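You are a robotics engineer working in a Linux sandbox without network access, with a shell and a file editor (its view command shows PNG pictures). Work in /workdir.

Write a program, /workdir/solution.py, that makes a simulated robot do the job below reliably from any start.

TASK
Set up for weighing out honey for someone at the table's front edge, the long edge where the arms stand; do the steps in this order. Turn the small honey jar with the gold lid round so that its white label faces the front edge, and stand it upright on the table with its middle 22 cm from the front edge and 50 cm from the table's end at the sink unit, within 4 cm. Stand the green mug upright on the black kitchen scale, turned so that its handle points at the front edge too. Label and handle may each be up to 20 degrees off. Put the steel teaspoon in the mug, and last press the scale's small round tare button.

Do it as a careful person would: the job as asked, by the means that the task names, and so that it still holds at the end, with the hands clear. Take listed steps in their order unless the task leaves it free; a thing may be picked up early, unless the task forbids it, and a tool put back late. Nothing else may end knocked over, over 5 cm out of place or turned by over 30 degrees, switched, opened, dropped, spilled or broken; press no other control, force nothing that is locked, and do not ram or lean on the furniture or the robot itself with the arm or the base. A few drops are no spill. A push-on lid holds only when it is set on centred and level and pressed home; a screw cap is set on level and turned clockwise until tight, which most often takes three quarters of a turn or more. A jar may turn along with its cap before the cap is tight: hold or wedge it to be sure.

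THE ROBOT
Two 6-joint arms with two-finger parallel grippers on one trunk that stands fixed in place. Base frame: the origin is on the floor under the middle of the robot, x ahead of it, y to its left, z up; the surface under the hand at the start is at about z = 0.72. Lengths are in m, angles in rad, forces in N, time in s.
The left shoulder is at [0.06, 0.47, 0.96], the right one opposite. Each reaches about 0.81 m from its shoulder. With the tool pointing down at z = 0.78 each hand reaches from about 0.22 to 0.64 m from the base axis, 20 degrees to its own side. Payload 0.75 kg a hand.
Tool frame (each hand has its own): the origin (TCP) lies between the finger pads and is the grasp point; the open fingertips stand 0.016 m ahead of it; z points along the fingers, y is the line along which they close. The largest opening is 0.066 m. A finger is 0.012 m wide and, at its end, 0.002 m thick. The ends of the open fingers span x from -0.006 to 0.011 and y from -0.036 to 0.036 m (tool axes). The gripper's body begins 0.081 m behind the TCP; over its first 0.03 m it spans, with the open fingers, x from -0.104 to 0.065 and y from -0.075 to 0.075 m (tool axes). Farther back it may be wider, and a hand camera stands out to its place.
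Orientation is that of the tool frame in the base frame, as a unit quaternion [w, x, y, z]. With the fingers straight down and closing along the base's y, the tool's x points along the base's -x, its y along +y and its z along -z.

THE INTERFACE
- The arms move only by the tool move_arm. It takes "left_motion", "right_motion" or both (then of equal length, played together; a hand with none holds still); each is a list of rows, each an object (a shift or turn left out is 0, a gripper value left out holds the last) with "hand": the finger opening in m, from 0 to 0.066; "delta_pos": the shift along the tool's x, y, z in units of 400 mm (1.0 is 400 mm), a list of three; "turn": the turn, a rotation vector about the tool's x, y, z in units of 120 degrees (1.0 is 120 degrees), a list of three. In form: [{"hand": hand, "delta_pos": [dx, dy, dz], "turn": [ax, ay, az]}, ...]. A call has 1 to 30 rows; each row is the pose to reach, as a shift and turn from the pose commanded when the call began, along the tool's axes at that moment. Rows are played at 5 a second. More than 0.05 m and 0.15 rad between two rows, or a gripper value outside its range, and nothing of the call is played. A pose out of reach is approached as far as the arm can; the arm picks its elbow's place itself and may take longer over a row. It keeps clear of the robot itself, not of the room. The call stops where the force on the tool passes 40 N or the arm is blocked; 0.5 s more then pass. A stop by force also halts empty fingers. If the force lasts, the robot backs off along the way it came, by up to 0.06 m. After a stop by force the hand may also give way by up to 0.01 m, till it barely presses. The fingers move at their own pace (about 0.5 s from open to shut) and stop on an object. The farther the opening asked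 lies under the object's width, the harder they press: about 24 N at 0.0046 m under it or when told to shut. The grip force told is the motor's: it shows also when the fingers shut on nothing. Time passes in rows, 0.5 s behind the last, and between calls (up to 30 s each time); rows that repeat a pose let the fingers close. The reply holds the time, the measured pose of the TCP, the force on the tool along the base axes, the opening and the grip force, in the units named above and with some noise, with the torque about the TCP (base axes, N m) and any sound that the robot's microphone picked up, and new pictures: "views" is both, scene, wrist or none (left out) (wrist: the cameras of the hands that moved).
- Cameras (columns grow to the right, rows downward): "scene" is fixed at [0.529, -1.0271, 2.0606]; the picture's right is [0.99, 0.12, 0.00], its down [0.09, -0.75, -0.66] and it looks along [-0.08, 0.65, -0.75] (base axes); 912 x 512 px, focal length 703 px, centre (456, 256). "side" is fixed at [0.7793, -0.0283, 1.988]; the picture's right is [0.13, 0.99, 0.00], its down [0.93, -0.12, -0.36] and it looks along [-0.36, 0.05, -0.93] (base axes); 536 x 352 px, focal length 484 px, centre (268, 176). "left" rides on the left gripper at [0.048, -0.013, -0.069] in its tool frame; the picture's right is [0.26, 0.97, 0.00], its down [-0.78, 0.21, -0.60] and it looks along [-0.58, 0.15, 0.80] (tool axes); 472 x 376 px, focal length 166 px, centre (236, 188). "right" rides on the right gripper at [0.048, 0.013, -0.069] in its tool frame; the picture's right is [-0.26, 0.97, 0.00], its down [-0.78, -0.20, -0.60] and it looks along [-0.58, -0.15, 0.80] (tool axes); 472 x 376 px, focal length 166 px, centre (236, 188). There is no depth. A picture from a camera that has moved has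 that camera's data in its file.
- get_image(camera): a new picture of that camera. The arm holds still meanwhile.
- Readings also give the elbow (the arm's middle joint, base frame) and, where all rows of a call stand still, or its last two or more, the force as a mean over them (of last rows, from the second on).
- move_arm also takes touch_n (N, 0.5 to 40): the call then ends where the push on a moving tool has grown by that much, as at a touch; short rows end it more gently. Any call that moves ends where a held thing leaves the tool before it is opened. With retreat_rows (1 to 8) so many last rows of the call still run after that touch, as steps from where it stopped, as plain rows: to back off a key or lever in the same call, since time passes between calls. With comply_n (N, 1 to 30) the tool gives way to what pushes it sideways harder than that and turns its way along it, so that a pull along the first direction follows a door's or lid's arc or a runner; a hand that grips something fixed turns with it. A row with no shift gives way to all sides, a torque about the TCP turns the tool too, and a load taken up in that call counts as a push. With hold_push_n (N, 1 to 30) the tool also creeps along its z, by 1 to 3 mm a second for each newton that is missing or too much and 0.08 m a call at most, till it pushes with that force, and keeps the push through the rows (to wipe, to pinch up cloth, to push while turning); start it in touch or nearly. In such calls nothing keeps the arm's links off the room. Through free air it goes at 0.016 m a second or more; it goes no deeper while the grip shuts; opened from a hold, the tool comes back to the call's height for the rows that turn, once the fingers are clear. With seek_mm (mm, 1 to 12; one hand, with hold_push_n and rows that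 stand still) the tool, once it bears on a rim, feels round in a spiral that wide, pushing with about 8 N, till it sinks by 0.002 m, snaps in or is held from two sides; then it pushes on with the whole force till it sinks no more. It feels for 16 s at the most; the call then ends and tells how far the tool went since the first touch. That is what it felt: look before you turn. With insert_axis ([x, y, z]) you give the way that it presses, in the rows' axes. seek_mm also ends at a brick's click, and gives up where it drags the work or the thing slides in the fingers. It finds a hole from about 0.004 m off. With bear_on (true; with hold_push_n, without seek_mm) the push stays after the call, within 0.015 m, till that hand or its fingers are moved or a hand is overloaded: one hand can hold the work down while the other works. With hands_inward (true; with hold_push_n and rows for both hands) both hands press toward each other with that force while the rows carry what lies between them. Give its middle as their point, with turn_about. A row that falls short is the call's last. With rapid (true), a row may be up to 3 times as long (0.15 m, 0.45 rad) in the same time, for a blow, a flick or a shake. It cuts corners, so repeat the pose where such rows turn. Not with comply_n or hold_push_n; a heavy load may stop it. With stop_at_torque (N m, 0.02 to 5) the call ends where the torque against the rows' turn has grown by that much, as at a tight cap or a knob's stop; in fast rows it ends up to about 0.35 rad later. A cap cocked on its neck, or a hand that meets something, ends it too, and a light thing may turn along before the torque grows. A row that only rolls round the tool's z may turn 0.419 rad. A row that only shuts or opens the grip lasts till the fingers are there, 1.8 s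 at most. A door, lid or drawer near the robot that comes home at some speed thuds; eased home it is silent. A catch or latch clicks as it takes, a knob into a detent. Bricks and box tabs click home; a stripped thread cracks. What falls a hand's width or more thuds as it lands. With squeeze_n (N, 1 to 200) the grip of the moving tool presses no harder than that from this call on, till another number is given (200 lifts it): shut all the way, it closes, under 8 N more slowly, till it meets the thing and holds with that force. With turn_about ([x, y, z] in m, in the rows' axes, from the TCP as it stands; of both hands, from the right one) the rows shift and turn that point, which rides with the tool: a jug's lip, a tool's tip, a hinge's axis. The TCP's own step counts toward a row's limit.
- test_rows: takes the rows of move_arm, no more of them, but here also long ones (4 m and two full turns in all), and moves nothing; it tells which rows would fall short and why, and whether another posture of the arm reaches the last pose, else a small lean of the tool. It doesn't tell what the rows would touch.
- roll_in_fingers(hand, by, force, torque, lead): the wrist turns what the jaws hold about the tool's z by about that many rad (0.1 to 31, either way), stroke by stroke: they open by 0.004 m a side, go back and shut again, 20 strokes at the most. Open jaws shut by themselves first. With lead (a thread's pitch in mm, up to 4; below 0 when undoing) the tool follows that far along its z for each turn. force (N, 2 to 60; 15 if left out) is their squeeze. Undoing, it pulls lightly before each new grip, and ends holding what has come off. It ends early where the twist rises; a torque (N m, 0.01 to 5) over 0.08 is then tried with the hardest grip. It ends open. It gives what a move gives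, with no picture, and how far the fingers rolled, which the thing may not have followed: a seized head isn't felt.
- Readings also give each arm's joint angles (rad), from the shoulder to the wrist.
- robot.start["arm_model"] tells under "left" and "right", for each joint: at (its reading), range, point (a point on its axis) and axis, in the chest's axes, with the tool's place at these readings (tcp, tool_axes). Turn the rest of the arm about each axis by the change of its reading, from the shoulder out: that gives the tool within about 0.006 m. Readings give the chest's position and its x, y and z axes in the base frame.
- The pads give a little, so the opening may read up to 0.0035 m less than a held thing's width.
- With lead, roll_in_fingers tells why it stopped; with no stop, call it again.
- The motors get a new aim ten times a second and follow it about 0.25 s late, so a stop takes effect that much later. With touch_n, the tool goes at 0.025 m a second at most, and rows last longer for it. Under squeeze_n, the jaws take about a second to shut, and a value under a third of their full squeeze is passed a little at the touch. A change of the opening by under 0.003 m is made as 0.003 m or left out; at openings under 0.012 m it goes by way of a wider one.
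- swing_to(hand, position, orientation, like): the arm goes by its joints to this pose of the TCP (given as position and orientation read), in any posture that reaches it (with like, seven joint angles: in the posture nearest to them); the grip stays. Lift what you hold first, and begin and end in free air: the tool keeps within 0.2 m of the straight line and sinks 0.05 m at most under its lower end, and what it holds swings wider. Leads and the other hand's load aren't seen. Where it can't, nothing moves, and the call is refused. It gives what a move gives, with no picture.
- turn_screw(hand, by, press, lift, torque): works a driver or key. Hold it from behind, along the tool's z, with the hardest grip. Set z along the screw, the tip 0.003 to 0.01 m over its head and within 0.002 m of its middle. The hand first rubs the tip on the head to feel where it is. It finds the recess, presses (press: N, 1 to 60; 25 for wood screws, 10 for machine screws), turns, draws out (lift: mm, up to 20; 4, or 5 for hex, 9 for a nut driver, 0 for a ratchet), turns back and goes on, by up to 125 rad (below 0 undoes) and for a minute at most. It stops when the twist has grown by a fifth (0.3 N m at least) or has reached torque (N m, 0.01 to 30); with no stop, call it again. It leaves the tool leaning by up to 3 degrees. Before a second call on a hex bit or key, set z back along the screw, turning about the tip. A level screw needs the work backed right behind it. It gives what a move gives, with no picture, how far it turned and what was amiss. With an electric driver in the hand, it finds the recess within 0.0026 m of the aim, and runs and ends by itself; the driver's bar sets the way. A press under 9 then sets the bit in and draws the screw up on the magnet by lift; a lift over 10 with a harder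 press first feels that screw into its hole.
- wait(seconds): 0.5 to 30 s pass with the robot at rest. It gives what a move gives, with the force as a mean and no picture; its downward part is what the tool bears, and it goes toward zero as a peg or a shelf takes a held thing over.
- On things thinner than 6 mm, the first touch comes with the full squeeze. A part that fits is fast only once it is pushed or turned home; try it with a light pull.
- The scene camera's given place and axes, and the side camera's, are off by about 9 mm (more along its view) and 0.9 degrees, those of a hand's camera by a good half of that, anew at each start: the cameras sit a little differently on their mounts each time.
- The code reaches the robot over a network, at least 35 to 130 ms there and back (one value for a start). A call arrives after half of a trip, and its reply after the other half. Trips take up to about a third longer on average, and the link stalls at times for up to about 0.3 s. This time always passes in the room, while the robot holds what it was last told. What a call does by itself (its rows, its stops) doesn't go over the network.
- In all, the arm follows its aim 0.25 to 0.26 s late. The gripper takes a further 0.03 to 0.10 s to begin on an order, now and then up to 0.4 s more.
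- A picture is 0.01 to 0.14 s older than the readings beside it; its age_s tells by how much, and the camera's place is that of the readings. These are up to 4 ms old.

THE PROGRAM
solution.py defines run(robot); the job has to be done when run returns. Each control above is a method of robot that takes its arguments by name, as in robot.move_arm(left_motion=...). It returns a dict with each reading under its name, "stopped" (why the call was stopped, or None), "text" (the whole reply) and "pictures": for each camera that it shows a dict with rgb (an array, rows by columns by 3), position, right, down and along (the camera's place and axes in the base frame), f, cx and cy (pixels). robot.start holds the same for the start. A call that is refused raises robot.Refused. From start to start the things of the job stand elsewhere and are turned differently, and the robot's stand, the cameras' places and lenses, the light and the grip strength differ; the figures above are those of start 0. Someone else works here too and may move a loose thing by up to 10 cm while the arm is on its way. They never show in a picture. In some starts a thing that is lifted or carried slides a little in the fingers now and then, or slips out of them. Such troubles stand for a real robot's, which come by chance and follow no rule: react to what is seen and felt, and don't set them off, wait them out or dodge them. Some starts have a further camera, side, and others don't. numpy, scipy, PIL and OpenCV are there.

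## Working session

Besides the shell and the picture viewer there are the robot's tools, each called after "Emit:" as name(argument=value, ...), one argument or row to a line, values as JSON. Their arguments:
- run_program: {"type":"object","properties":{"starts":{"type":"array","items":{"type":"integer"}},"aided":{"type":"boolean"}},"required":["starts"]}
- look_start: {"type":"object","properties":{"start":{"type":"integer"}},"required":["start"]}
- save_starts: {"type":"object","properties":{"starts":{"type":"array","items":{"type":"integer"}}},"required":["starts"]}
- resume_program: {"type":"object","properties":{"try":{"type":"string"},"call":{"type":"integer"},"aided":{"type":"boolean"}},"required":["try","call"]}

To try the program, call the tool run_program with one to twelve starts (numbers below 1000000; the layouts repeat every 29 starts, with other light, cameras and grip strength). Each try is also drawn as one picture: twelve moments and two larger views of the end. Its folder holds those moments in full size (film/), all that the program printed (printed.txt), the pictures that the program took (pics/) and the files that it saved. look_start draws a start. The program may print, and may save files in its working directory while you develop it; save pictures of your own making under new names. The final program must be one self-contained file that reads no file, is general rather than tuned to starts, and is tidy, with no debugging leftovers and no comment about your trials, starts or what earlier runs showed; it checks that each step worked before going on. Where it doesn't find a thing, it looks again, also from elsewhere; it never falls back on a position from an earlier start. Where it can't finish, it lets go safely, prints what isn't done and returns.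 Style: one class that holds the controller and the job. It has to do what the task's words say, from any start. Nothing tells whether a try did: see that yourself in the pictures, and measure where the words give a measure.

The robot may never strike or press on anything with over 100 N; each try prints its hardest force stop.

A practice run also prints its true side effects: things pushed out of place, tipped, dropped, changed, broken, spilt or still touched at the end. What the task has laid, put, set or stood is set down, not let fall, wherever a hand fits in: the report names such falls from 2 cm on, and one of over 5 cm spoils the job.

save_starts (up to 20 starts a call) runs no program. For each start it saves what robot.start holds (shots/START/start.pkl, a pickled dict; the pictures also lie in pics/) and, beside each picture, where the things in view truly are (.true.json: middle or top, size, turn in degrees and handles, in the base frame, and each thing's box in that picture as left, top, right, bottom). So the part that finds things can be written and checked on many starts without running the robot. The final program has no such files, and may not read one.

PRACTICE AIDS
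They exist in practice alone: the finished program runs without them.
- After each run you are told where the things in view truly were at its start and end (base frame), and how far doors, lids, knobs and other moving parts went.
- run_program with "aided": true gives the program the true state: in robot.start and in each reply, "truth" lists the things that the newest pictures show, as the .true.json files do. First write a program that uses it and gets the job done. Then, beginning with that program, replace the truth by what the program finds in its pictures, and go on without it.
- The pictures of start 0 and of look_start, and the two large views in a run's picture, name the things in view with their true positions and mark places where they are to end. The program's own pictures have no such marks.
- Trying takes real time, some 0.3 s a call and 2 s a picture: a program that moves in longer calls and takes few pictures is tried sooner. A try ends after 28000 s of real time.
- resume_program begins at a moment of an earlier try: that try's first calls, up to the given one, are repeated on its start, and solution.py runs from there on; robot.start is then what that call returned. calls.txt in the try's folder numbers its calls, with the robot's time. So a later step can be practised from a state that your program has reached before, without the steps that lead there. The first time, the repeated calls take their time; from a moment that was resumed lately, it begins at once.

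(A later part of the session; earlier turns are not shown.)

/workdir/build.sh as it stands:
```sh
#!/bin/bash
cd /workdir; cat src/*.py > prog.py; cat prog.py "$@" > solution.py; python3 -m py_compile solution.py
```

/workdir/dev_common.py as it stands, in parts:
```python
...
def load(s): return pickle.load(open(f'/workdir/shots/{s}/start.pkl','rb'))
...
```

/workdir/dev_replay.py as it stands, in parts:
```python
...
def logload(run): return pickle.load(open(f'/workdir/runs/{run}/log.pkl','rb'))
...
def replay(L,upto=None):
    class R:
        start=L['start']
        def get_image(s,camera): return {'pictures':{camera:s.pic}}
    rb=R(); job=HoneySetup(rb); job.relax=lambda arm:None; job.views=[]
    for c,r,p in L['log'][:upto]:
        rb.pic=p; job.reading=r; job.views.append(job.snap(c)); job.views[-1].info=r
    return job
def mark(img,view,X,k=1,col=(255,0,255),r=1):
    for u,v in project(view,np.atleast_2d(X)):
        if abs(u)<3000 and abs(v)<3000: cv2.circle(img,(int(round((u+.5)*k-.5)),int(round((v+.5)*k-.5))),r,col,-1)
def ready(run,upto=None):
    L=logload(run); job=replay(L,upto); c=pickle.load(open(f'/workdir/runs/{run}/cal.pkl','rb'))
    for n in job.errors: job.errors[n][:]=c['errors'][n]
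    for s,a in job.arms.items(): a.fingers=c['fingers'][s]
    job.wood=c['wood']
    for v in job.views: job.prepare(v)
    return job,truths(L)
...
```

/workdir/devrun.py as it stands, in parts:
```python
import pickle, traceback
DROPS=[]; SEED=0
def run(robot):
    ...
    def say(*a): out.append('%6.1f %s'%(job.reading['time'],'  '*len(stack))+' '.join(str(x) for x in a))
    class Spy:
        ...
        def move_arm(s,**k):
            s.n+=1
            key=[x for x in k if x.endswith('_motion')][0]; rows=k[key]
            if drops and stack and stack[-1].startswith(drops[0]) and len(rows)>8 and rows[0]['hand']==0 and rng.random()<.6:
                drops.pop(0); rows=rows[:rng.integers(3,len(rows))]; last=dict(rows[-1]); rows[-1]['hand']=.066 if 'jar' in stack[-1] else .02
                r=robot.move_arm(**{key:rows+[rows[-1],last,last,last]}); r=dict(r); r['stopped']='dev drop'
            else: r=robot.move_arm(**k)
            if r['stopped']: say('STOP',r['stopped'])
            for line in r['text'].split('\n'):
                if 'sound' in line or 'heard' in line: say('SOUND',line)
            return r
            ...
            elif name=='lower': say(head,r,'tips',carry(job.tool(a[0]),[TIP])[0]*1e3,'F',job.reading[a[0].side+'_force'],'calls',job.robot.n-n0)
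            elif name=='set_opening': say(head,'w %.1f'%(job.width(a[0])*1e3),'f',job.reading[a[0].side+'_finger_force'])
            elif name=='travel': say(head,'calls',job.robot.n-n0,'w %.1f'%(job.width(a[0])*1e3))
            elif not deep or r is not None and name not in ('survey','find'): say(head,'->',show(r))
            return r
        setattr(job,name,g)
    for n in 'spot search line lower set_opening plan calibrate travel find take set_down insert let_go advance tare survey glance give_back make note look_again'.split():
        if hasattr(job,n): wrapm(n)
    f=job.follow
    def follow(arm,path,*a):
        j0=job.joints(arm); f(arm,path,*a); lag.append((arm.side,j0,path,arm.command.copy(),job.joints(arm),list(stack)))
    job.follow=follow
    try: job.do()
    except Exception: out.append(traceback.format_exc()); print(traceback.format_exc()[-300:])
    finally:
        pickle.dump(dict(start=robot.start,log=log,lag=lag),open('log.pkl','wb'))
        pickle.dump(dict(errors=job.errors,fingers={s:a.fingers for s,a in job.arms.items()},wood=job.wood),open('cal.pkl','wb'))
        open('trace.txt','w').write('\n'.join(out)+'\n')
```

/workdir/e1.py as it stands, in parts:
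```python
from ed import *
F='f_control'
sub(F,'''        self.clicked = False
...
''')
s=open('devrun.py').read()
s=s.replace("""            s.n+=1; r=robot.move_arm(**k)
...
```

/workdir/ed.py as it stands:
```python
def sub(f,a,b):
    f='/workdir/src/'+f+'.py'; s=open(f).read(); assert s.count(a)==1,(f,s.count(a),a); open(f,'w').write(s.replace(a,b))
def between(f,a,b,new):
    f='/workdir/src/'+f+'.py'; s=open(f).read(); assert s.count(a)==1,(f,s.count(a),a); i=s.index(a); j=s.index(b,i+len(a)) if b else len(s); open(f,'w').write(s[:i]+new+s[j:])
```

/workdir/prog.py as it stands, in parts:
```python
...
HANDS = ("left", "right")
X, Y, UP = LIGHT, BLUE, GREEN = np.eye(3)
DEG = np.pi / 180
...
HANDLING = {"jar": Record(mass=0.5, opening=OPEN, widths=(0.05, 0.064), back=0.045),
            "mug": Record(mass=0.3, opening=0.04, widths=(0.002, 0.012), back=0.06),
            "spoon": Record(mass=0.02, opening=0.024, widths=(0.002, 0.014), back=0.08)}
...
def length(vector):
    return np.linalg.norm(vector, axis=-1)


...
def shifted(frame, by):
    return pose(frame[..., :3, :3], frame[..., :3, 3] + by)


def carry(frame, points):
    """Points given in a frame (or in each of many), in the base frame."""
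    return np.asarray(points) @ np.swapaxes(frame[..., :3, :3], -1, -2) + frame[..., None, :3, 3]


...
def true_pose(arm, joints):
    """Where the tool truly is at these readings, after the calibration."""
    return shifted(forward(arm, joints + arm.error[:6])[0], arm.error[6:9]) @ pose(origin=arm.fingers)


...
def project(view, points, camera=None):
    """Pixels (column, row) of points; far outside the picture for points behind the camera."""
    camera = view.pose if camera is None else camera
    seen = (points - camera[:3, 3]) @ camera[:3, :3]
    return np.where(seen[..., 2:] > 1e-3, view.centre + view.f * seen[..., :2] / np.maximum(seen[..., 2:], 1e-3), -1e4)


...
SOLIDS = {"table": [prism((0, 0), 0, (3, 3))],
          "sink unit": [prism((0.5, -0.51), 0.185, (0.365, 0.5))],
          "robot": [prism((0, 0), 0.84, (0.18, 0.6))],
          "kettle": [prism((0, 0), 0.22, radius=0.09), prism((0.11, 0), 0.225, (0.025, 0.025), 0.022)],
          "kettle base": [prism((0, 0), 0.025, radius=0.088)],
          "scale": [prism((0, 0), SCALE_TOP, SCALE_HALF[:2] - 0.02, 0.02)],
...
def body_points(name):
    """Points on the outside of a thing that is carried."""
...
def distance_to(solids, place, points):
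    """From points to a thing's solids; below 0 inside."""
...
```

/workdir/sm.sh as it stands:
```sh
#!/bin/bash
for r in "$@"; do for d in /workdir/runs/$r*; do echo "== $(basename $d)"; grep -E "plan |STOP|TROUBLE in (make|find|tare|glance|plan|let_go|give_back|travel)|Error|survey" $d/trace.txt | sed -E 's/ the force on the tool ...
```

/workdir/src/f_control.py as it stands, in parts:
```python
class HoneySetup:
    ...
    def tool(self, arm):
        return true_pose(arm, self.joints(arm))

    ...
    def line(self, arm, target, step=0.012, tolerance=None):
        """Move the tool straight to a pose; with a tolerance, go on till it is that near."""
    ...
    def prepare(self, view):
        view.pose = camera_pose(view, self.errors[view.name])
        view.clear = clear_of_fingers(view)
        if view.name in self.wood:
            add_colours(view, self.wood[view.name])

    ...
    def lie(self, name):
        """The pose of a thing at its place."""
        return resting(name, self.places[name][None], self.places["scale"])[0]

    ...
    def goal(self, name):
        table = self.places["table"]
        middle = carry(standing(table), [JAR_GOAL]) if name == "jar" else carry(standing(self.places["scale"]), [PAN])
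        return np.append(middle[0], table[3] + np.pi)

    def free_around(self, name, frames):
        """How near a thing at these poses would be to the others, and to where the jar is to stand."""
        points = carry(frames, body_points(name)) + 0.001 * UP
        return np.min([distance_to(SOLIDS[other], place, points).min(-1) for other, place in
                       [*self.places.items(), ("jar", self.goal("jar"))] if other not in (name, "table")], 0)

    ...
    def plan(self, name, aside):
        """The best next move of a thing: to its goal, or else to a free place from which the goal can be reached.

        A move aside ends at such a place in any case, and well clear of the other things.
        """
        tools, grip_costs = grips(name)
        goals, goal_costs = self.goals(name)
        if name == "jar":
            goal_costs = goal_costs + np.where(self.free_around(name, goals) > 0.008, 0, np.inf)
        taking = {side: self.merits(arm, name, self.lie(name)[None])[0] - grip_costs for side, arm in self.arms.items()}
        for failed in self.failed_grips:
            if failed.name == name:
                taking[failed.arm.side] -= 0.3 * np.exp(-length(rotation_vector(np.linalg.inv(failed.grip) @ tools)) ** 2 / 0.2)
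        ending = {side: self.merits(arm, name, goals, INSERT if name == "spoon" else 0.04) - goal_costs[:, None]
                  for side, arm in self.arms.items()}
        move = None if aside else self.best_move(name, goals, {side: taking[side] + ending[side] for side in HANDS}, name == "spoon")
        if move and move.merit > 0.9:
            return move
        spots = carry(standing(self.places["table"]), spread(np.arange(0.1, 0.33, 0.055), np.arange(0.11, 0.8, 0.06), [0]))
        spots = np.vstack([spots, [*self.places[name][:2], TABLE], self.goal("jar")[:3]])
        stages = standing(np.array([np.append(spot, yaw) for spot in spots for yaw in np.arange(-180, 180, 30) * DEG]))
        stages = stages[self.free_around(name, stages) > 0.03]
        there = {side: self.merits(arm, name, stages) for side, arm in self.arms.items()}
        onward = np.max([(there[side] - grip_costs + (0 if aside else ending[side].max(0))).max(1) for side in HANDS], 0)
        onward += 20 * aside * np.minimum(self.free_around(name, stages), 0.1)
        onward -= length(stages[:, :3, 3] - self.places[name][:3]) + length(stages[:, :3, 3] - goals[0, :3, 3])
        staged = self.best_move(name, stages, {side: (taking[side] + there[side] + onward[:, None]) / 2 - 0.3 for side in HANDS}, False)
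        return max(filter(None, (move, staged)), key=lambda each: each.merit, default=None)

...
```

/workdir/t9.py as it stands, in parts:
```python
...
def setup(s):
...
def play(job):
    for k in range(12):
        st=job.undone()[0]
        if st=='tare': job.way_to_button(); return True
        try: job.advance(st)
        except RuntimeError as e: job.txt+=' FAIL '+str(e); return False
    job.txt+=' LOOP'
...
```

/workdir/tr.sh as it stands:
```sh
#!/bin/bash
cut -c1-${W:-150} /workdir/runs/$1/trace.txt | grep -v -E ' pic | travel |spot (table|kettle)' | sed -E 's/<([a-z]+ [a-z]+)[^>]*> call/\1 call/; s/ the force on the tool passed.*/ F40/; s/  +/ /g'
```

```bash
cd /workdir && cat > t34.py <<'E'
from t9 import *
HANDLING['spoon'].back=.05
for s in (0,1,2,3,7,12,15,25):
    job=setup(s); play(job); print(s,job.txt.split('| spoon',1)[1])
E
python3 t34.py; cat > t35.py <<'E'
# spoon dropped at random places near the scale: does the policy get through?
from t9 import *
rng=np.random.default_rng(int(sys.argv[1])); ok=0; n=0
while n<int(sys.argv[2]):
    s=rng.integers(29); job=setup(s)
    for k in ('jar','mug'): job.places[k]=job.goal(k)
    pl=job.places['scale']+[rng.uniform(-.13,.15),rng.uniform(-.1,.25),0,rng.uniform(-3.14,3.14)]; job.places['spoon']=pl
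    fr=job.lie('spoon'); pl[2]=fr[2,3]; pts=carry(fr,body_points('spoon'))
    if min(distance_to(SOLIDS[k],job.places[k],pts).min() for k in ('jar','mug'))<0.002 or length((pts-job.places['mug'][:3])[:,:2]).min()<.04: continue
    n+=1; t0=time.time(); txt='%s pitch %.0f'%((pl-job.places['scale'])*[1e3,1e3,1e3,1/DEG],np.degrees(np.arcsin(fr[2,0]))); r=play(job); ok+=bool(r)
    print(s,txt,job.txt,'%.0fs'%(time.time()-t0),flush=True)
print(ok,n)
E
python3 t35.py 0 30 | cut -c1-260
```

```text
0  l t-15 m1.70 in, tilt 67
1  l t-28 m1.79 in, tilt 54
2  l t-15 m1.50 in, tilt 67
3  l t-15 m1.52 in, tilt 67
7  l t0 m1.24 in, tilt 72
12  l t0 m1.54 in, tilt 72
15  l t0 m1.35[-91. 319.] | spoon l t-28 m1.79 in, tilt 54
25  l t0 m1.11 in, tilt 72
24 [ -54.  -86.   16. -174.] pitch -1  | spoon r t-14 m1.15[-113. -151.] | spoon r t-28 m1.79 in, tilt 54 4s
21 [-129.  200.    0. -168.] pitch 0  | spoon l t28 m1.31[-147.  200.] | spoon l t-28 m1.79 in, tilt 54 4s
22 [-81. 202.   0.  15.] pitch 0  | spoon l t15 m1.21[-113.  269.] | spoon l t-28 m1.79 in, tilt 54 4s
21 [ -46.   48.   18. -170.] pitch 0  | mug r t0 m1.83[-113. -211.] | spoon r t15 m1.68[ 107. -211.] | mug r t0 m2.00[0. 0.] | spoon r t15 m1.32[ 107. -211.] | spoon r t-15 m1.70 in, tilt 67 24s
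0 [ 58. 127.   0.  42.] pitch -11  | spoon l t-23 m-0.37 in, tilt 56 5s
3 [-23. 249.   0. 173.] pitch 0  | spoon l t-12 m0.99[-58. 269.] | spoon l t-15 m1.68 in, tilt 67 4s
19 [-92. 153.   0.   9.] pitch 0  | spoon l t0 m1.12[-113.  209.] | spoon l t-28 m1.77 in, tilt 54 4s
8 [-30. 100.   8. -64.] pitch 3  | spoon l t-15 m1.15 in, tilt 67 1s
10 [ 90. -16.  18. 135.] pitch 9  | spoon r t-14 m0.93[-113. -151.] | spoon r t-15 m1.70 in, tilt 67 4s
24 [-114.   18.   16. -126.] pitch 0  | spoon l t0 m1.05[-113.  329.] | spoon l t-28 m1.79 in, tilt 54 4s
24 [  93.  -19.   18. -161.] pitch 9  | spoon r t23 m0.70[ -58. -151.] | spoon r t-15 m1.70 in, tilt 67 4s
18 [ -46.  135.    0. -108.] pitch 0  | spoon l t0 m0.81[ -3. 269.] | spoon l t-15 m1.70 in, tilt 67 4s
16 [ 134.   28.    0. -142.] pitch 0  | spoon l t0 m0.51[ -3. 269.] | spoon l t-15 m1.70 in, tilt 67 4s
14 [130.  54.   8. 164.] pitch 3  | mug r t0 m1.84[-113. -211.] | spoon r t-12 m0.62[ 107. -151.] | mug r t0 m2.00[0. 0.] | spoon r t0 m1.24 in, tilt 72 14s
10 [136.  61.   0.  93.] pitch 0  | spoon r t-26 m0.60[-113. -151.] | spoon r t-15 m1.70 in, tilt 67 4s
2 [ 76. 149.   0. 155.] pitch 0  | mug r t0 m1.77[-113. -211.] | jar l t12 m2.09[-65.  90.] | spoon l t15 m1.60[-58. 449.] | jar l t12 m2.00[0. 0.] | mug r t0 m1.88[0. 0.] | spoon l t-28 m1.79 in, tilt 54 36s
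12 [-98. 155.   0. 154.] pitch 0  | spoon l t15 m1.07[-58. 329.] | spoon l t-28 m1.72 in, tilt 54 4s
19 [-126.  202.    0.  173.] pitch 0  | mug r t0 m1.83[-113. -211.] | jar l t12 m2.05[-10. 150.] | spoon l t15 m1.63[-113.  449.] | jar l t12 m2.00[0. 0.] | mug r t0 m2.00[0. 0.] | spoon l t-28 m1.79 in, tilt 54 33s
28 [138. -48.   0. 170.] pitch 0  | spoon r t12 m0.30[-113. -151.] | spoon r t-15 m1.63 in, tilt 67 3s
10 [100.  68.  18. -96.] pitch 9  | spoon l t-26 m0.74[107. 209.] | spoon l t-15 m1.70 in, tilt 67 3s
25 [ 95. 223.   0. -84.] pitch 0  | spoon l t-15 m1.66 in, tilt 67 0s
12 [  -6.  226.    0. -165.] pitch 0  | spoon l t15 m1.09 in, tilt 67 0s
15 [  75.  115.    0. -170.] pitch 0  | spoon l t28 m0.61[ 52. 269.] | spoon l t-28 m1.61 in, tilt 54 4s
26 [-126.  165.    0.    5.] pitch 0  | mug r t0 m1.83[-113. -211.] | jar l t12 m2.11[-10.  90.] | jar l t12 m2.00[0. 0.] | mug r t0 m2.00[0. 0.] FAIL no way to move the spoon 55s
20 [130. -77.   0. 123.] pitch 0  | spoon r t-14 m1.24[-113. -151.] | spoon r t-28 m1.79 in, tilt 54 3s
6 [-67. -56.  18. -76.] pitch 0  | spoon r t-28 m1.53 in, tilt 54 0s
25 [ 34.  94.  16. 111.] pitch -1  | mug r t0 m1.83[-113. -211.] | spoon l t28 m1.40[ 52. 329.] | mug r t0 m2.00[0. 0.] | spoon l t-28 m1.65 in, tilt 54 15s
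16 [ 45. 236.   0. -47.] pitch 0  | spoon l t-15 m1.35 in, tilt 67 1s
16 [ -16.  218.    0. -164.] pitch 0  | spoon l t15 m1.04 in, tilt 67 0s
23 [-28. -72.  18.  55.] pitch 9  | spoon r t0 m1.24 in, tilt 72 1s
29 30
```

```bash
cd /workdir && python3 - <<'E'
from ed import *
sub('f_control','onward += 20 * aside * np.minimum(self.free_around(name, stages), 0.1)','onward += 20 * aside * np.minimum(self.free_around(name, stages), 0.13)')
s=open('devrun.py').read()
a=s.index("            key=[x for x in k"); b=s.index("            if r['stopped']: say('STOP'")
s=s[:a]+"            r=robot.move_arm(**k)\n"+s[b:]
s=s.replace("    f=job.follow\n","""    send0=job.send
    def send(arm,commands):
        if drops and stack and stack[-1].startswith(drops[0][0]) and arm.opening==0 and len(commands)>8:
            _,lo,hi=drops[0]; pts=true_pose(arm,np.array(commands))[:,:3,3]
            if hi>1: k=int(len(commands)*rng.uniform(lo-1,hi-1))
            else:
                near=np.nonzero(length((pts-job.places['mug'][:3])[:,:2])<rng.uniform(lo,hi))[0]; k=near[0] if len(near) else 0
            if k>0:
                drops.pop(0); send0(arm,commands[:k]); arm.opening=.066 if 'jar' in stack[-1] else .03 if 'mug' in stack[-1] else .02
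                say('DEV DROP at',pts[k]*1e3)
                if 'jar' in stack[-1]: send0(arm,[arm.command]*3); job.line(arm,shifted(job.tool(arm),.03*UP))
                else:
                    send0(arm,commands[k:k+2]+[commands[min(k+1,len(commands)-1)]]*2)
                    if 'mug' in stack[-1]: job.line(arm,shifted(job.tool(arm),.03*UP))
                arm.opening=0.; send0(arm,[arm.command]*4); arm.adrift=True; raise RuntimeError('dev drop')
        return send0(arm,commands)
    job.send=send
    f=job.follow
""")
open('devrun.py','w').write(s)
open('devdrop.py','w').write(s.replace("DROPS=[]","DROPS=[('insert',.06,.14)]*2"))
E
sed -i 's/plan |STOP/plan |DEV|STOP/' sm.sh; ./build.sh devdrop.py
```

```text
(no output)
```

Emit:
run_program(
  starts=[2,7,12,0,4,11],
  aided=true,
)

```text
start 2: the program ran to its end; ended at 817 s after 435 calls; force stops 0; side effects: none; picture: runs/017_start2/film.png
truly, at the start (base frame, m): honey jar middle [0.513, 0.198, 0.768], turned -31.0 degrees; pale worktable top top [0.578, 0.41, 0.72], turned -90.0 degrees; mug middle [0.488, -0.17, 0.767], turned 0.0 degrees; kitchen scale pan top [0.418, 0.0, 0.738], turned -90.0 degrees; teaspoon middle [0.446, 0.353, 0.727], turned 57.0 degrees; kitchen scale tare button middle [0.314, -0.055, 0.739], slid to -0.0 (shut 0.0, open 0.002); lid middle [0.513, 0.198, 0.812], turned -31.0 degrees; kitchen scale middle [0.4, 0.0, 0.729], turned -90.0 degrees; tear strip middle [0.671, -0.101, 0.725], turned -90.0 degrees; tear strip middle [0.672, -0.2, 0.725], turned -90.0 degrees
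truly, at the end (base frame, m): honey jar middle [0.42, 0.183, 0.768], turned -90.0 degrees; pale worktable top top [0.578, 0.41, 0.72], turned -90.0 degrees; mug middle [0.399, 0.001, 0.785], turned 179.0 degrees; kitchen scale pan top [0.418, 0.0, 0.738], turned -90.0 degrees; teaspoon middle [0.42, 0.021, 0.807], turned -114.0 degrees; kitchen scale tare button middle [0.314, -0.055, 0.739], slid to -0.0 (shut 0.0, open 0.002); kettle switch middle [0.522, 0.548, 0.937], turned to 0.0 degrees (shut 0.0, open 14.0); sponge middle [0.45, -0.67, 0.926]; lid middle [0.42, 0.183, 0.812], turned -90.0 degrees; kettle lid middle [0.609, 0.609, 0.926], turned to -0.0 degrees (shut 0.0, open 78.0); top left sink unit drawer middle [0.581, -0.554, 0.789], slid to 0.0 (shut 0.0, open 0.475)
truly, parts that move: kitchen scale tare button slides from 0 (shut) to 2 (open) mm: -0 at the start, -0 to 1.7 on the way, -0 at the end; top left sink unit drawer slides from 0 (shut) to 475 (open) mm: 0 at the start, 0 to 0 on the way, 0 at the end; kettle switch turns from 0 (shut) to 14 (open) degrees: 0 at the start, 0 to 0 on the way, 0 at the end; kettle lid turns from 0 (shut) to 78 (open) degrees: -0 at the start, -0 to -0 on the way, -0 at the end; second left sink unit drawer slides from 0 (shut) to 475 (open) mm: 0 at the start, 0 to 0 on the way, 0 at the end; third left sink unit drawer slides from 0 (shut) to 475 (open) mm: 0 at the start, 0 to 0 on the way, 0 at the end
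Trying again: dev drop
Trying again: the spoon is not where it was
Trying again: dev drop

start 7: the program ran to its end; ended at 1072 s after 612 calls; force stops 0; side effects: none; picture: runs/017_start7/film.png
truly, at the start (base frame, m): honey jar middle [0.531, 0.101, 0.768], turned -88.0 degrees; pale worktable top top [0.578, 0.36, 0.72], turned -90.0 degrees; mug middle [0.46, -0.238, 0.767], turned 99.0 degrees; kitchen scale pan top [0.418, -0.05, 0.738], turned -90.0 degrees; teaspoon middle [0.363, 0.294, 0.727], turned 93.0 degrees; kitchen scale tare button middle [0.314, -0.105, 0.739], slid to -0.0 (shut 0.0, open 0.002); kitchen scale middle [0.4, -0.05, 0.729], turned -90.0 degrees; lid middle [0.531, 0.101, 0.812], turned -88.0 degrees
truly, at the end (base frame, m): honey jar middle [0.423, 0.127, 0.768], turned -90.0 degrees; pale worktable top top [0.578, 0.36, 0.72], turned -90.0 degrees; mug middle [0.404, -0.05, 0.785], turned 178.0 degrees; kitchen scale pan top [0.418, -0.05, 0.738], turned -90.0 degrees; teaspoon middle [0.442, -0.059, 0.809], turned 157.0 degrees; kitchen scale tare button middle [0.314, -0.105, 0.739], slid to -0.0 (shut 0.0, open 0.002); kettle switch middle [0.522, 0.498, 0.937], turned to 0.0 degrees (shut 0.0, open 14.0); sponge middle [0.45, -0.72, 0.926]; kettle lid middle [0.609, 0.559, 0.926], turned to -0.0 degrees (shut 0.0, open 78.0)
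truly, parts that move: kitchen scale tare button slides from 0 (shut) to 2 (open) mm: -0 at the start, -0 to 2 on the way, -0 at the end; kettle switch turns from 0 (shut) to 14 (open) degrees: 0 at the start, 0 to 0 on the way, 0 at the end; kettle lid turns from 0 (shut) to 78 (open) degrees: -0 at the start, -0 to -0 on the way, -0 at the end; top left sink unit drawer slides from 0 (shut) to 475 (open) mm: 0 at the start, 0 to 0 on the way, 0 at the end; second left sink unit drawer slides from 0 (shut) to 475 (open) mm: 0 at the start, 0 to 0 on the way, 0 at the end
Trying again: the mug is not where it was
Trying again: dev drop
Trying again: dev drop
Trying again: the spoon is not where it was
Trying again: the jar is not where it was

start 12: the program ran to its end; ended at 818 s after 353 calls; force stops 0; side effects: none; picture: runs/017_start12/film.png
truly, at the start (base frame, m): honey jar middle [0.525, 0.105, 0.768], turned 145.0 degrees; pale worktable top top [0.578, 0.36, 0.72], turned -90.0 degrees; mug middle [0.453, -0.229, 0.767], turned -123.0 degrees; kitchen scale pan top [0.418, -0.05, 0.738], turned -90.0 degrees; teaspoon middle [0.345, 0.286, 0.727], turned 87.0 degrees; kitchen scale tare button middle [0.314, -0.105, 0.739], slid to -0.0 (shut 0.0, open 0.002); lid middle [0.525, 0.105, 0.812], turned 145.0 degrees; kitchen scale middle [0.4, -0.05, 0.729], turned -90.0 degrees
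truly, at the end (base frame, m): honey jar middle [0.428, 0.124, 0.768], turned -93.0 degrees; pale worktable top top [0.578, 0.36, 0.72], turned -90.0 degrees; mug middle [0.401, -0.051, 0.785], turned -179.0 degrees; kitchen scale pan top [0.418, -0.05, 0.738], turned -90.0 degrees; teaspoon middle [0.374, 0.025, 0.737], turned 79.0 degrees; kitchen scale tare button middle [0.314, -0.105, 0.739], slid to -0.0 (shut 0.0, open 0.002); kettle switch middle [0.522, 0.498, 0.937], turned to 0.0 degrees (shut 0.0, open 14.0); sponge middle [0.45, -0.72, 0.926]; kettle lid middle [0.609, 0.559, 0.926], turned to -0.0 degrees (shut 0.0, open 78.0); electric kettle middle [0.58, 0.539, 0.829], turned -145.0 degrees
truly, parts that move: kitchen scale tare button slides from 0 (shut) to 2 (open) mm: -0 at the start, -0 to -0 on the way, -0 at the end; kettle switch turns from 0 (shut) to 14 (open) degrees: 0 at the start, 0 to 0 on the way, 0 at the end; kettle lid turns from 0 (shut) to 78 (open) degrees: -0 at the start, -0 to -0 on the way, -0 at the end; top left sink unit drawer slides from 0 (shut) to 475 (open) mm: 0 at the start, 0 to 0 on the way, 0 at the end
Trying again: dev drop
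Trying again: the spoon is not in the grip
Trying again: the spoon is not in the grip
Trying again: the spoon is not in the grip
Giving up: the spoon is not in the grip. Not done: put the spoon in the mug; press the tare button.

start 0: the program ran to its end; ended at 1120 s after 592 calls; force stops 0; side effects: none; picture: runs/017_start0/film.png
truly, at the start (base frame, m): honey jar middle [0.585, 0.06, 0.768], turned -52.0 degrees; pale worktable top top [0.578, 0.36, 0.72], turned -90.0 degrees; mug middle [0.489, -0.249, 0.767], turned -18.0 degrees; kitchen scale pan top [0.418, -0.05, 0.738], turned -90.0 degrees; teaspoon middle [0.367, 0.281, 0.727], turned 44.0 degrees; kitchen scale tare button middle [0.314, -0.105, 0.739], slid to -0.0 (shut 0.0, open 0.002); kitchen scale middle [0.4, -0.05, 0.729], turned -90.0 degrees; lid middle [0.585, 0.06, 0.812], turned -52.0 degrees; tear strip middle [0.671, -0.151, 0.725], turned -90.0 degrees; kettle switch middle [0.522, 0.498, 0.937], turned to 0.0 degrees (shut 0.0, open 14.0)
truly, at the end (base frame, m): honey jar middle [0.428, 0.131, 0.768], turned -88.0 degrees; pale worktable top top [0.578, 0.36, 0.72], turned -90.0 degrees; mug middle [0.398, -0.252, 0.767], turned 150.0 degrees; kitchen scale pan top [0.418, -0.05, 0.738], turned -90.0 degrees; teaspoon middle [0.416, -0.238, 0.792], turned -105.0 degrees; kitchen scale tare button middle [0.314, -0.105, 0.739], slid to -0.0 (shut 0.0, open 0.002); kettle switch middle [0.522, 0.498, 0.937], turned to 0.0 degrees (shut 0.0, open 14.0); sponge middle [0.45, -0.72, 0.926]; kettle lid middle [0.609, 0.559, 0.926], turned to -0.0 degrees (shut 0.0, open 78.0); electric kettle middle [0.58, 0.539, 0.829], turned -145.0 degrees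; lid middle [0.428, 0.131, 0.812], turned -88.0 degrees
truly, parts that move: kitchen scale tare button slides from 0 (shut) to 2 (open) mm: -0 at the start, -0 to -0 on the way, -0 at the end; kettle switch turns from 0 (shut) to 14 (open) degrees: 0 at the start, 0 to 0 on the way, 0 at the end; kettle lid turns from 0 (shut) to 78 (open) degrees: -0 at the start, -0 to -0 on the way, -0 at the end; top left sink unit drawer slides from 0 (shut) to 475 (open) mm: 0 at the start, 0 to 0 on the way, 0 at the end
Trying again: the spoon is not where it was
Trying again: dev drop
Trying again: dev drop
Trying again: the spoon is not where it was
Trying again: the spoon is not in the grip
Trying again: the spoon is not in the grip
Trying again: the spoon is not in the grip
Trying again: the spoon is not in the grip
Giving up: the spoon is not in the grip. Not done: stand the mug on the scale; put the spoon in the mug; press the tare button.

start 4: the program ran to its end; ended at 1036 s after 502 calls; force stops 0; side effects: none; picture: runs/017_start4/film.png
truly, at the start (base frame, m): honey jar middle [0.531, 0.15, 0.768], turned 11.0 degrees; pale worktable top top [0.578, 0.36, 0.72], turned -90.0 degrees; mug middle [0.474, -0.272, 0.767], turned -104.0 degrees; kitchen scale pan top [0.418, -0.05, 0.738], turned -90.0 degrees; teaspoon middle [0.374, 0.257, 0.727], turned -83.0 degrees; kitchen scale tare button middle [0.314, -0.105, 0.739], slid to -0.0 (shut 0.0, open 0.002); kettle switch middle [0.522, 0.498, 0.937], turned to 0.0 degrees (shut 0.0, open 14.0); kettle lid middle [0.609, 0.559, 0.926], turned to -0.0 degrees (shut 0.0, open 78.0); electric kettle middle [0.58, 0.539, 0.829], turned -145.0 degrees; kitchen scale middle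 [0.4, -0.05, 0.729], turned -90.0 degrees
truly, at the end (base frame, m): honey jar middle [0.427, 0.13, 0.768], turned -86.0 degrees; pale worktable top top [0.578, 0.36, 0.72], turned -90.0 degrees; mug middle [0.4, -0.049, 0.785], turned 178.0 degrees; kitchen scale pan top [0.418, -0.05, 0.738], turned -90.0 degrees; teaspoon middle [0.495, 0.038, 0.728], turned 153.0 degrees; kitchen scale tare button middle [0.314, -0.105, 0.739], slid to -0.0 (shut 0.0, open 0.002); kettle switch middle [0.522, 0.498, 0.937], turned to 0.0 degrees (shut 0.0, open 14.0); sponge middle [0.45, -0.72, 0.926]; kettle lid middle [0.609, 0.559, 0.926], turned to -0.0 degrees (shut 0.0, open 78.0); electric kettle middle [0.58, 0.539, 0.829], turned -145.0 degrees; lid middle [0.427, 0.13, 0.812], turned -86.0 degrees
truly, parts that move: kitchen scale tare button slides from 0 (shut) to 2 (open) mm: -0 at the start, -0 to -0 on the way, -0 at the end; kettle switch turns from 0 (shut) to 14 (open) degrees: 0 at the start, 0 to 0 on the way, 0 at the end; kettle lid turns from 0 (shut) to 78 (open) degrees: -0 at the start, -0 to -0 on the way, -0 at the end; top left sink unit drawer slides from 0 (shut) to 475 (open) mm: 0 at the start, 0 to 0 on the way, 0 at the end; second left sink unit drawer slides from 0 (shut) to 475 (open) mm: 0 at the start, 0 to 0 on the way, 0 at the end
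Trying again: dev drop
Trying again: the fingers don't get to the spoon
Trying again: the mug is not where it was
Trying again: dev drop
Trying again: no way to move the spoon
Trying again: no way to move the spoon
Trying again: no way to move the spoon
Giving up: no way to move the spoon. Not done: put the spoon in the mug; press the tare button.

start 11: the program ran to its end; ended at 776 s after 382 calls; force stops 0; side effects: none; picture: runs/017_start11/film.png
truly, at the start (base frame, m): honey jar middle [0.578, 0.068, 0.768], turned -83.0 degrees; pale worktable top top [0.578, 0.36, 0.72], turned -90.0 degrees; mug middle [0.485, -0.316, 0.767], turned -107.0 degrees; kitchen scale pan top [0.418, -0.05, 0.738], turned -90.0 degrees; teaspoon middle [0.372, 0.358, 0.727], turned 108.0 degrees; kitchen scale tare button middle [0.314, -0.105, 0.739], slid to -0.0 (shut 0.0, open 0.002); kitchen scale middle [0.4, -0.05, 0.729], turned -90.0 degrees; kettle lid middle [0.609, 0.559, 0.926], turned to -0.0 degrees (shut 0.0, open 78.0); kettle switch middle [0.522, 0.498, 0.937], turned to 0.0 degrees (shut 0.0, open 14.0); electric kettle middle [0.58, 0.539, 0.829], turned -145.0 degrees; lid middle [0.578, 0.068, 0.812], turned -83.0 degrees; cup middle [0.701, 0.839, 0.755], turned 115.0 degrees; saucer middle [0.707, 0.827, 0.729], turned -90.0 degrees; drink sachet middle [0.697, 0.954, 0.725], turned -87.0 degrees; tear strip middle [0.671, -0.15, 0.725], turned -90.0 degrees
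truly, at the end (base frame, m): honey jar middle [0.425, 0.135, 0.768], turned -89.0 degrees; pale worktable top top [0.578, 0.36, 0.72], turned -90.0 degrees; mug middle [0.322, -0.252, 0.767], turned 28.0 degrees; kitchen scale pan top [0.418, -0.05, 0.738], turned -90.0 degrees; teaspoon middle [0.458, 0.019, 0.737], turned 104.0 degrees; kettle switch middle [0.522, 0.498, 0.937], turned to 0.0 degrees (shut 0.0, open 14.0); sponge middle [0.45, -0.72, 0.926]; kettle lid middle [0.609, 0.559, 0.926], turned to -0.0 degrees (shut 0.0, open 78.0); lid middle [0.425, 0.135, 0.812], turned -89.0 degrees; electric kettle middle [0.58, 0.539, 0.829], turned -145.0 degrees
truly, parts that move: kitchen scale tare button slides from 0 (shut) to 2 (open) mm: -0 at the start, -0 to -0 on the way, -0 at the end; kettle lid turns from 0 (shut) to 78 (open) degrees: -0 at the start, -0 to -0 on the way, -0 at the end; kettle switch turns from 0 (shut) to 14 (open) degrees: 0 at the start, 0 to 0 on the way, 0 at the end; top left sink unit drawer slides from 0 (shut) to 475 (open) mm: 0 at the start, 0 to 0 on the way, 0 at the end; second left sink unit drawer slides from 0 (shut) to 475 (open) mm: 0 at the start, 0 to 0 on the way, 0 at the end
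Trying again: dev drop
Trying again: the fingers don't get to the spoon
Trying again: no free way
Trying again: the fingers don't get to the spoon
Trying again: the fingers don't get to the spoon
Giving up: the fingers don't get to the spoon. Not done: stand the mug on the scale; put the spoon in the mug; press the tare button.
```

```bash
cd /workdir && for r in 017_start12 017_start11; do echo == $r; awk '/DEV DROP/{f=1} f' runs/$r/trace.txt | grep -v -E ' pic | travel |let_go|glance|look_again|give_back|make |TROUBLE in (take|advance|insert)' | sed -E 's/<([a-z]+ [a-z]+)[^>]*> call/\1 call/; s/  +/ /g' | cut -c1-140 | head -60; done
```

```text
== 017_start12
 293.0 DEV DROP at [380.6 -8.3 985.6]
 299.9 line left 0.007 miss [5.7 0.8 1.7] calls 2 w 0.0
 299.9 find mug call 161
 332.8 spot mug -> [417.3 -52.3 738. 180. ] score 0.71 seen 1.35 doubt 6
 332.8 find spoon call 172
 354.1 spot spoon -> [381.1 66.7 720. 78.3] score 0.81 seen 1.56 doubt 0
 354.1 advance spoon call 181
 354.1 plan spoon False -> <spoon left tilt 0 yaw 180 end [416.8 -52.8 766.1 45. ] merit -0.60>
 354.1 take spoon left call 181
 402.8 search spoon 0.03 -> [386.1 74. 720. 73.8] score 0.83 seen 0.53 doubt 0
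 405.1 line left 0.008 0.0015 miss [ 0.2 -1.3 -0. ] calls 1 w 23.8
 406.4 line left 0.005 0.002 miss [-1.1 0.8 -1.1] calls 1 w 23.8
 410.3 lower left 0.012 0.002 False tips [362.6 -7.4 748.4] F [-5.8, 13.3, 12.4] calls 5
 413.0 set_opening left 0.0 w 0.0 f 26.4
 416.2 line left 0.007 miss [ 3.5 -4.9 2.6] calls 1 w 0.0
 416.2 find mug call 206
 452.7 spot mug -> [ 416.7 -52.2 738. -179. ] score 0.67 seen 1.35 doubt 7
 452.7 find spoon call 218
 471.8 spot spoon -> [383. 67.7 720. 77.7] score 0.85 seen 1.48 doubt 0
 471.8 advance spoon call 226
 471.8 plan spoon False -> <spoon left tilt 0 yaw 180 end [416.3 -52.8 766.1 60. ] merit -0.91>
 471.8 take spoon left call 226
 520.5 search spoon 0.03 -> [385.9 74. 720. 74.5] score 0.84 seen 0.53 doubt 0
 522.8 line left 0.008 0.0015 miss [-1.1 0.2 -0.5] calls 1 w 23.8
 524.2 line left 0.005 0.002 miss [ 0.1 1.7 -0.4] calls 1 w 23.8
 528.0 lower left 0.012 0.002 False tips [365.3 -7.6 748.4] F [-6.6, 11.8, 11.7] calls 5
 530.8 set_opening left 0.0 w 0.0 f 22.3
 533.7 line left 0.007 miss [ 2.5 -4.3 2.8] calls 1 w 0.0
 533.7 find mug call 251
 570.4 spot mug -> [416.8 -51.9 738. 180. ] score 0.69 seen 1.34 doubt 6
 570.4 find spoon call 263
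 602.0 spot spoon -> [380.6 67.6 720. 78. ] score 0.89 seen 1.95 doubt 0
 602.0 advance spoon call 274
 602.0 plan spoon False -> <spoon left tilt 0 yaw 180 end [417. -52.6 766.1 105. ] merit -1.19>
 602.0 take spoon left call 274
 656.3 search spoon 0.03 -> [381.3 68.7 720. 76.6] score 0.82 seen 0.58 doubt 0
 658.7 line left 0.008 0.0015 miss [1.1 0.3 0.1] calls 1 w 24.3
 660.0 line left 0.005 0.002 miss [ 0.7 -1. -0. ] calls 1 w 24.3
 663.9 lower left 0.012 0.002 False tips [362.5 -12.5 748.5] F [-3.7, 7.0, 9.4] calls 5
 666.6 set_opening left 0.0 w 0.0 f 23.2
 669.6 line left 0.007 miss [ 2. -4.7 2.3] calls 1 w 0.0
 669.6 find mug call 300
 709.3 spot mug -> [417.4 -52.5 738. 179. ] score 0.68 seen 1.35 doubt 7
 709.3 find spoon call 313
 741.7 spot spoon -> [381.7 68. 720. 80. ] score 0.85 seen 1.68 doubt 0
 741.7 advance spoon call 324
 741.7 plan spoon False -> <spoon left tilt 0 yaw 180 end [417.6 -53.2 766.1 105. ] merit -1.53>
 741.7 take spoon left call 324
 791.7 search spoon 0.03 -> [385.8 74.7 720. 74.6] score 0.85 seen 0.58 doubt 0
 794.8 line left 0.008 0.0015 miss [-0.3 1.3 -0.4] calls 2 w 23.9
 796.1 line left 0.005 0.002 miss [ 0.2 1.1 -0.7] calls 1 w 23.9
 800.0 lower left 0.012 0.002 False tips [365.2 -6.8 748.5] F [-4.4, 8.6, 12.4] calls 5
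 802.7 set_opening left 0.0 w 0.0 f 25.6
 805.7 line left 0.007 miss [ 3.2 -4.5 3.8] calls 1 w 0.0
== 017_start11
 298.1 DEV DROP at [ 417.3 40.8 1008.8]
 298.1 SOUND heard: thud
 304.8 line left 0.007 miss [3.9 0.7 1. ] calls 2 w 0.0
 304.8 find mug call 168
 335.6 spot mug -> [ 423.5 -52.6 738. -178. ] score 0.70 seen 1.19 doubt 6
 335.6 find spoon call 179
 358.7 spot spoon -> [447.4 65.5 720. 103.1] score 0.84 seen 1.78 doubt 0
 358.7 advance spoon call 188
 358.7 plan spoon False -> None
 358.7 plan spoon True -> None
 358.7 plan mug True -> <mug right tilt 0 yaw 15 end [ 305.5 -260.4 720. 30. ] merit 1.84>
 358.7 take mug right call 188
 388.8 search mug 0.03 -> [424.6 -53.3 738. 180. ] score 0.53 seen 0.58 doubt 6
 392.9 line right 0.008 0.0015 miss [0.7 0.1 0.3] calls 4 w 39.8
 394.4 line right 0.005 0.002 miss [-0.4 0.9 -0.5] calls 1 w 39.8
 397.1 set_opening right 0.0 w 5.0 f 32.3
 397.1 set_down <mug right tilt 0 yaw 15 end [ 305.5 -260.4 720. 30. ] merit 1.84> call 205
 399.0 line right 0.007 0.005 miss [ 0.7 0.7 -0.5] calls 2 w 5.0
 408.3 line right 0.006 0.004 miss [-0. -0.4 -0.3] calls 1 w 5.0
 415.8 lower right 0.02 0.004 False tips [ 280.1 -233.9 790.7] F [-2.9, 0.4, 18.9] calls 10
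 418.5 set_opening right 0.04 w 40.0 f 0.0
 420.9 line right 0.007 miss [-1. -1.7 2.1] calls 1 w 40.0
 420.9 find mug call 223
 428.2 spot mug -> [ 305.3 -260.8 720. 28. ] score 0.40 seen 1.23 doubt 4
 428.2 advance mug call 229
 428.2 plan spoon True -> <spoon right tilt 26 yaw 10 end [ 525.5 -260. 720. -30. ] merit 1.11>
 428.2 take spoon right call 229
 443.8 search spoon 0.03 -> [445.8 67.5 720. 102.6] score 0.79 seen 1.00 doubt 0
 446.1 line right 0.008 0.0015 miss [-0.5 -1.3 0.3] calls 1 w 24.3
 447.2 line right 0.005 0.002 miss [-0.5 -0.3 -1.6] calls 1 w 24.3
 448.8 lower right 0.012 0.002 False tips [455. 29.4 744.2] F [-11.1, -13.8, 7.3] calls 2
 451.3 set_opening right 0.024 w 24.3 f 0.1
 454.2 line right 0.007 miss [3.4 2.8 5.1] calls 1 w 24.3
 454.2 find spoon call 244
 483.1 spot spoon -> [446.1 66.4 720. 102.6] score 0.86 seen 1.84 doubt 0
 483.1 advance mug call 255
 483.1 plan spoon True -> <spoon left tilt 15 yaw 180 end [524.4 340. 720. 30. ] merit 1.22>
 483.1 take spoon left call 255
 498.3 search spoon 0.03 -> [447.6 62.9 721.1 101.9] score 0.83 seen 0.74 doubt 0
 502.1 line left 0.008 0.0015 miss [-0.2 0.8 -0.5] calls 3 w 23.5
 503.4 line left 0.005 0.002 miss [0.3 1.1 0.1] calls 1 w 23.5
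 507.6 lower left 0.012 0.002 False tips [468.6 -21.7 741.5] F [-0.5, 0.9, 6.7] calls 5
 510.3 set_opening left 0.0 w 7.4 f 31.7
 510.3 set_down <spoon left tilt 15 yaw 180 end [524.4 340. 720. 30. ] merit 1.22> call 274
 510.3 TROUBLE in set_down no free way
 510.3 set_down <spoon left tilt 15 yaw 180 end [524.4 340. 720. 30. ] merit 1.22> call 274
 524.0 line left 0.007 0.005 miss [ 2. -0. 2.] calls 3 w 7.4
 538.0 line left 0.006 0.004 miss [-4.3 1.7 -3.6] calls 5 w 7.4
 538.8 lower left 0.02 0.002 False tips [469.8 -26. 742. ] F [-3.1, 5.4, 2.4] calls 1
 542.4 set_opening left 0.024 w 24.3 f 0.0
 560.6 line left 0.007 miss [3.2 1.1 4.9] calls 4 w 24.3
 560.6 find spoon call 290
 570.2 spot spoon -> [449.2 62.7 721.1 104.1] score 0.86 seen 1.99 doubt 0
 570.2 advance mug call 296
 570.2 plan spoon True -> <spoon right tilt -14 yaw -175 end [ 470.5 -260.1 720. -150. ] merit 1.11>
 570.2 take spoon right call 296
 615.0 search spoon 0.03 -> [450.5 63.4 721.1 104.1] score 0.81 seen 1.00 doubt 0
 618.1 line right 0.008 0.0015 miss [0.2 0.5 0.1] calls 2 w 24.3
 619.2 line right 0.005 0.002 miss [ 0.6 1.5 -1. ] calls 1 w 24.3
 622.7 lower right 0.012 0.002 False tips [462.6 26.8 743. ] F [-10.5, -14.6, 9.1] calls 4
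```

```bash
cd /workdir && cat > pz.py <<'E'
# pz.py RUN [stack prefix] : zoomed crops round the believed place of a thing in chosen pictures
from dev_replay import *
import sys
name=os.environ.get('N','spoon'); H=int(os.environ.get('H',80)); ims=[]
for a in sys.argv[1:]:
    run,idx=a.split(':'); L=logload(run)
    if idx[0].isalpha(): 
        key,lo,hi=idx.split(','); idx=[i for i,(c,r,p) in enumerate(L['log']) if r['stack'] and r['stack'][-1].replace('<','').startswith(key+' '+name) and c in HANDS][int(lo):int(hi)]
    else: idx=[int(i) for i in idx.split(',')]
    job=replay(dict(start=L['start'],log=[L['log'][i] for i in idx])); c=pickle.load(open(f'runs/{run}/cal.pkl','rb'))
    for n in job.errors: job.errors[n][:]=c['errors'][n]
    for s,a in job.arms.items(): a.fingers=c['fingers'][s]
    job.wood=c['wood']
    for i,v in zip(idx,job.views):
        job.prepare(v); pl=v.info['places']; job.places=pl; K=200/H
        im=cv2.resize(np.uint8(np.clip(v.rgb*1.3,0,255)),None,fx=K,fy=K,interpolation=cv2.INTER_CUBIC)
        pts=carry(job.lie(name),body_points(name)); mark(im,v,pts,K,r=1); x,y=np.int32(np.clip(project(v,pts.mean(0)),0,[471,375])*K)
        im=cv2.copyMakeBorder(im,200,200,200,200,0)[y:y+400,x:x+400].copy(); cv2.putText(im,'%s %d'%(run,i),(5,15),0,.5,(255,255,255)); ims.append(im)
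        t=[t for t in v.info.get('truth',[]) if name in t['name']]
        if t: print(run,i,t[0]['centre'],t[0]['yaw'],pl[name]*[1e3,1e3,1e3,1/DEG])
while len(ims)%4: ims.append(ims[0]*0)
cv2.imwrite('v/a.png',np.vstack([np.hstack(ims[i:i+4]) for i in range(0,len(ims),4)])[...,::-1])
E
python3 pz.py 017_start12:take,1,3 017_start12:find,2,4 017_start11:take,1,3 017_start11:find,2,4
```

```text
017_start12 43 [0.374, 0.025, 0.737] 78.0 [381.085  66.693 720.     78.272]
017_start12 51 [0.374, 0.025, 0.737] 79.0 [382.999  67.705 720.     77.744]
017_start12 46 [0.374, 0.025, 0.737] 79.0 [386.085  74.04  720.     73.775]
017_start12 47 [0.374, 0.025, 0.737] 79.0 [386.085  74.04  720.     73.775]
017_start11 48 [0.454, 0.023, 0.737] 102.0 [447.412  65.509 720.    103.098]
017_start11 54 [0.454, 0.023, 0.737] 102.0 [446.096  66.382 720.    102.557]
017_start11 49 [0.454, 0.023, 0.737] 102.0 [445.84   67.478 720.    102.571]
017_start11 50 [0.454, 0.023, 0.737] 102.0 [445.84   67.478 720.    102.571]
```

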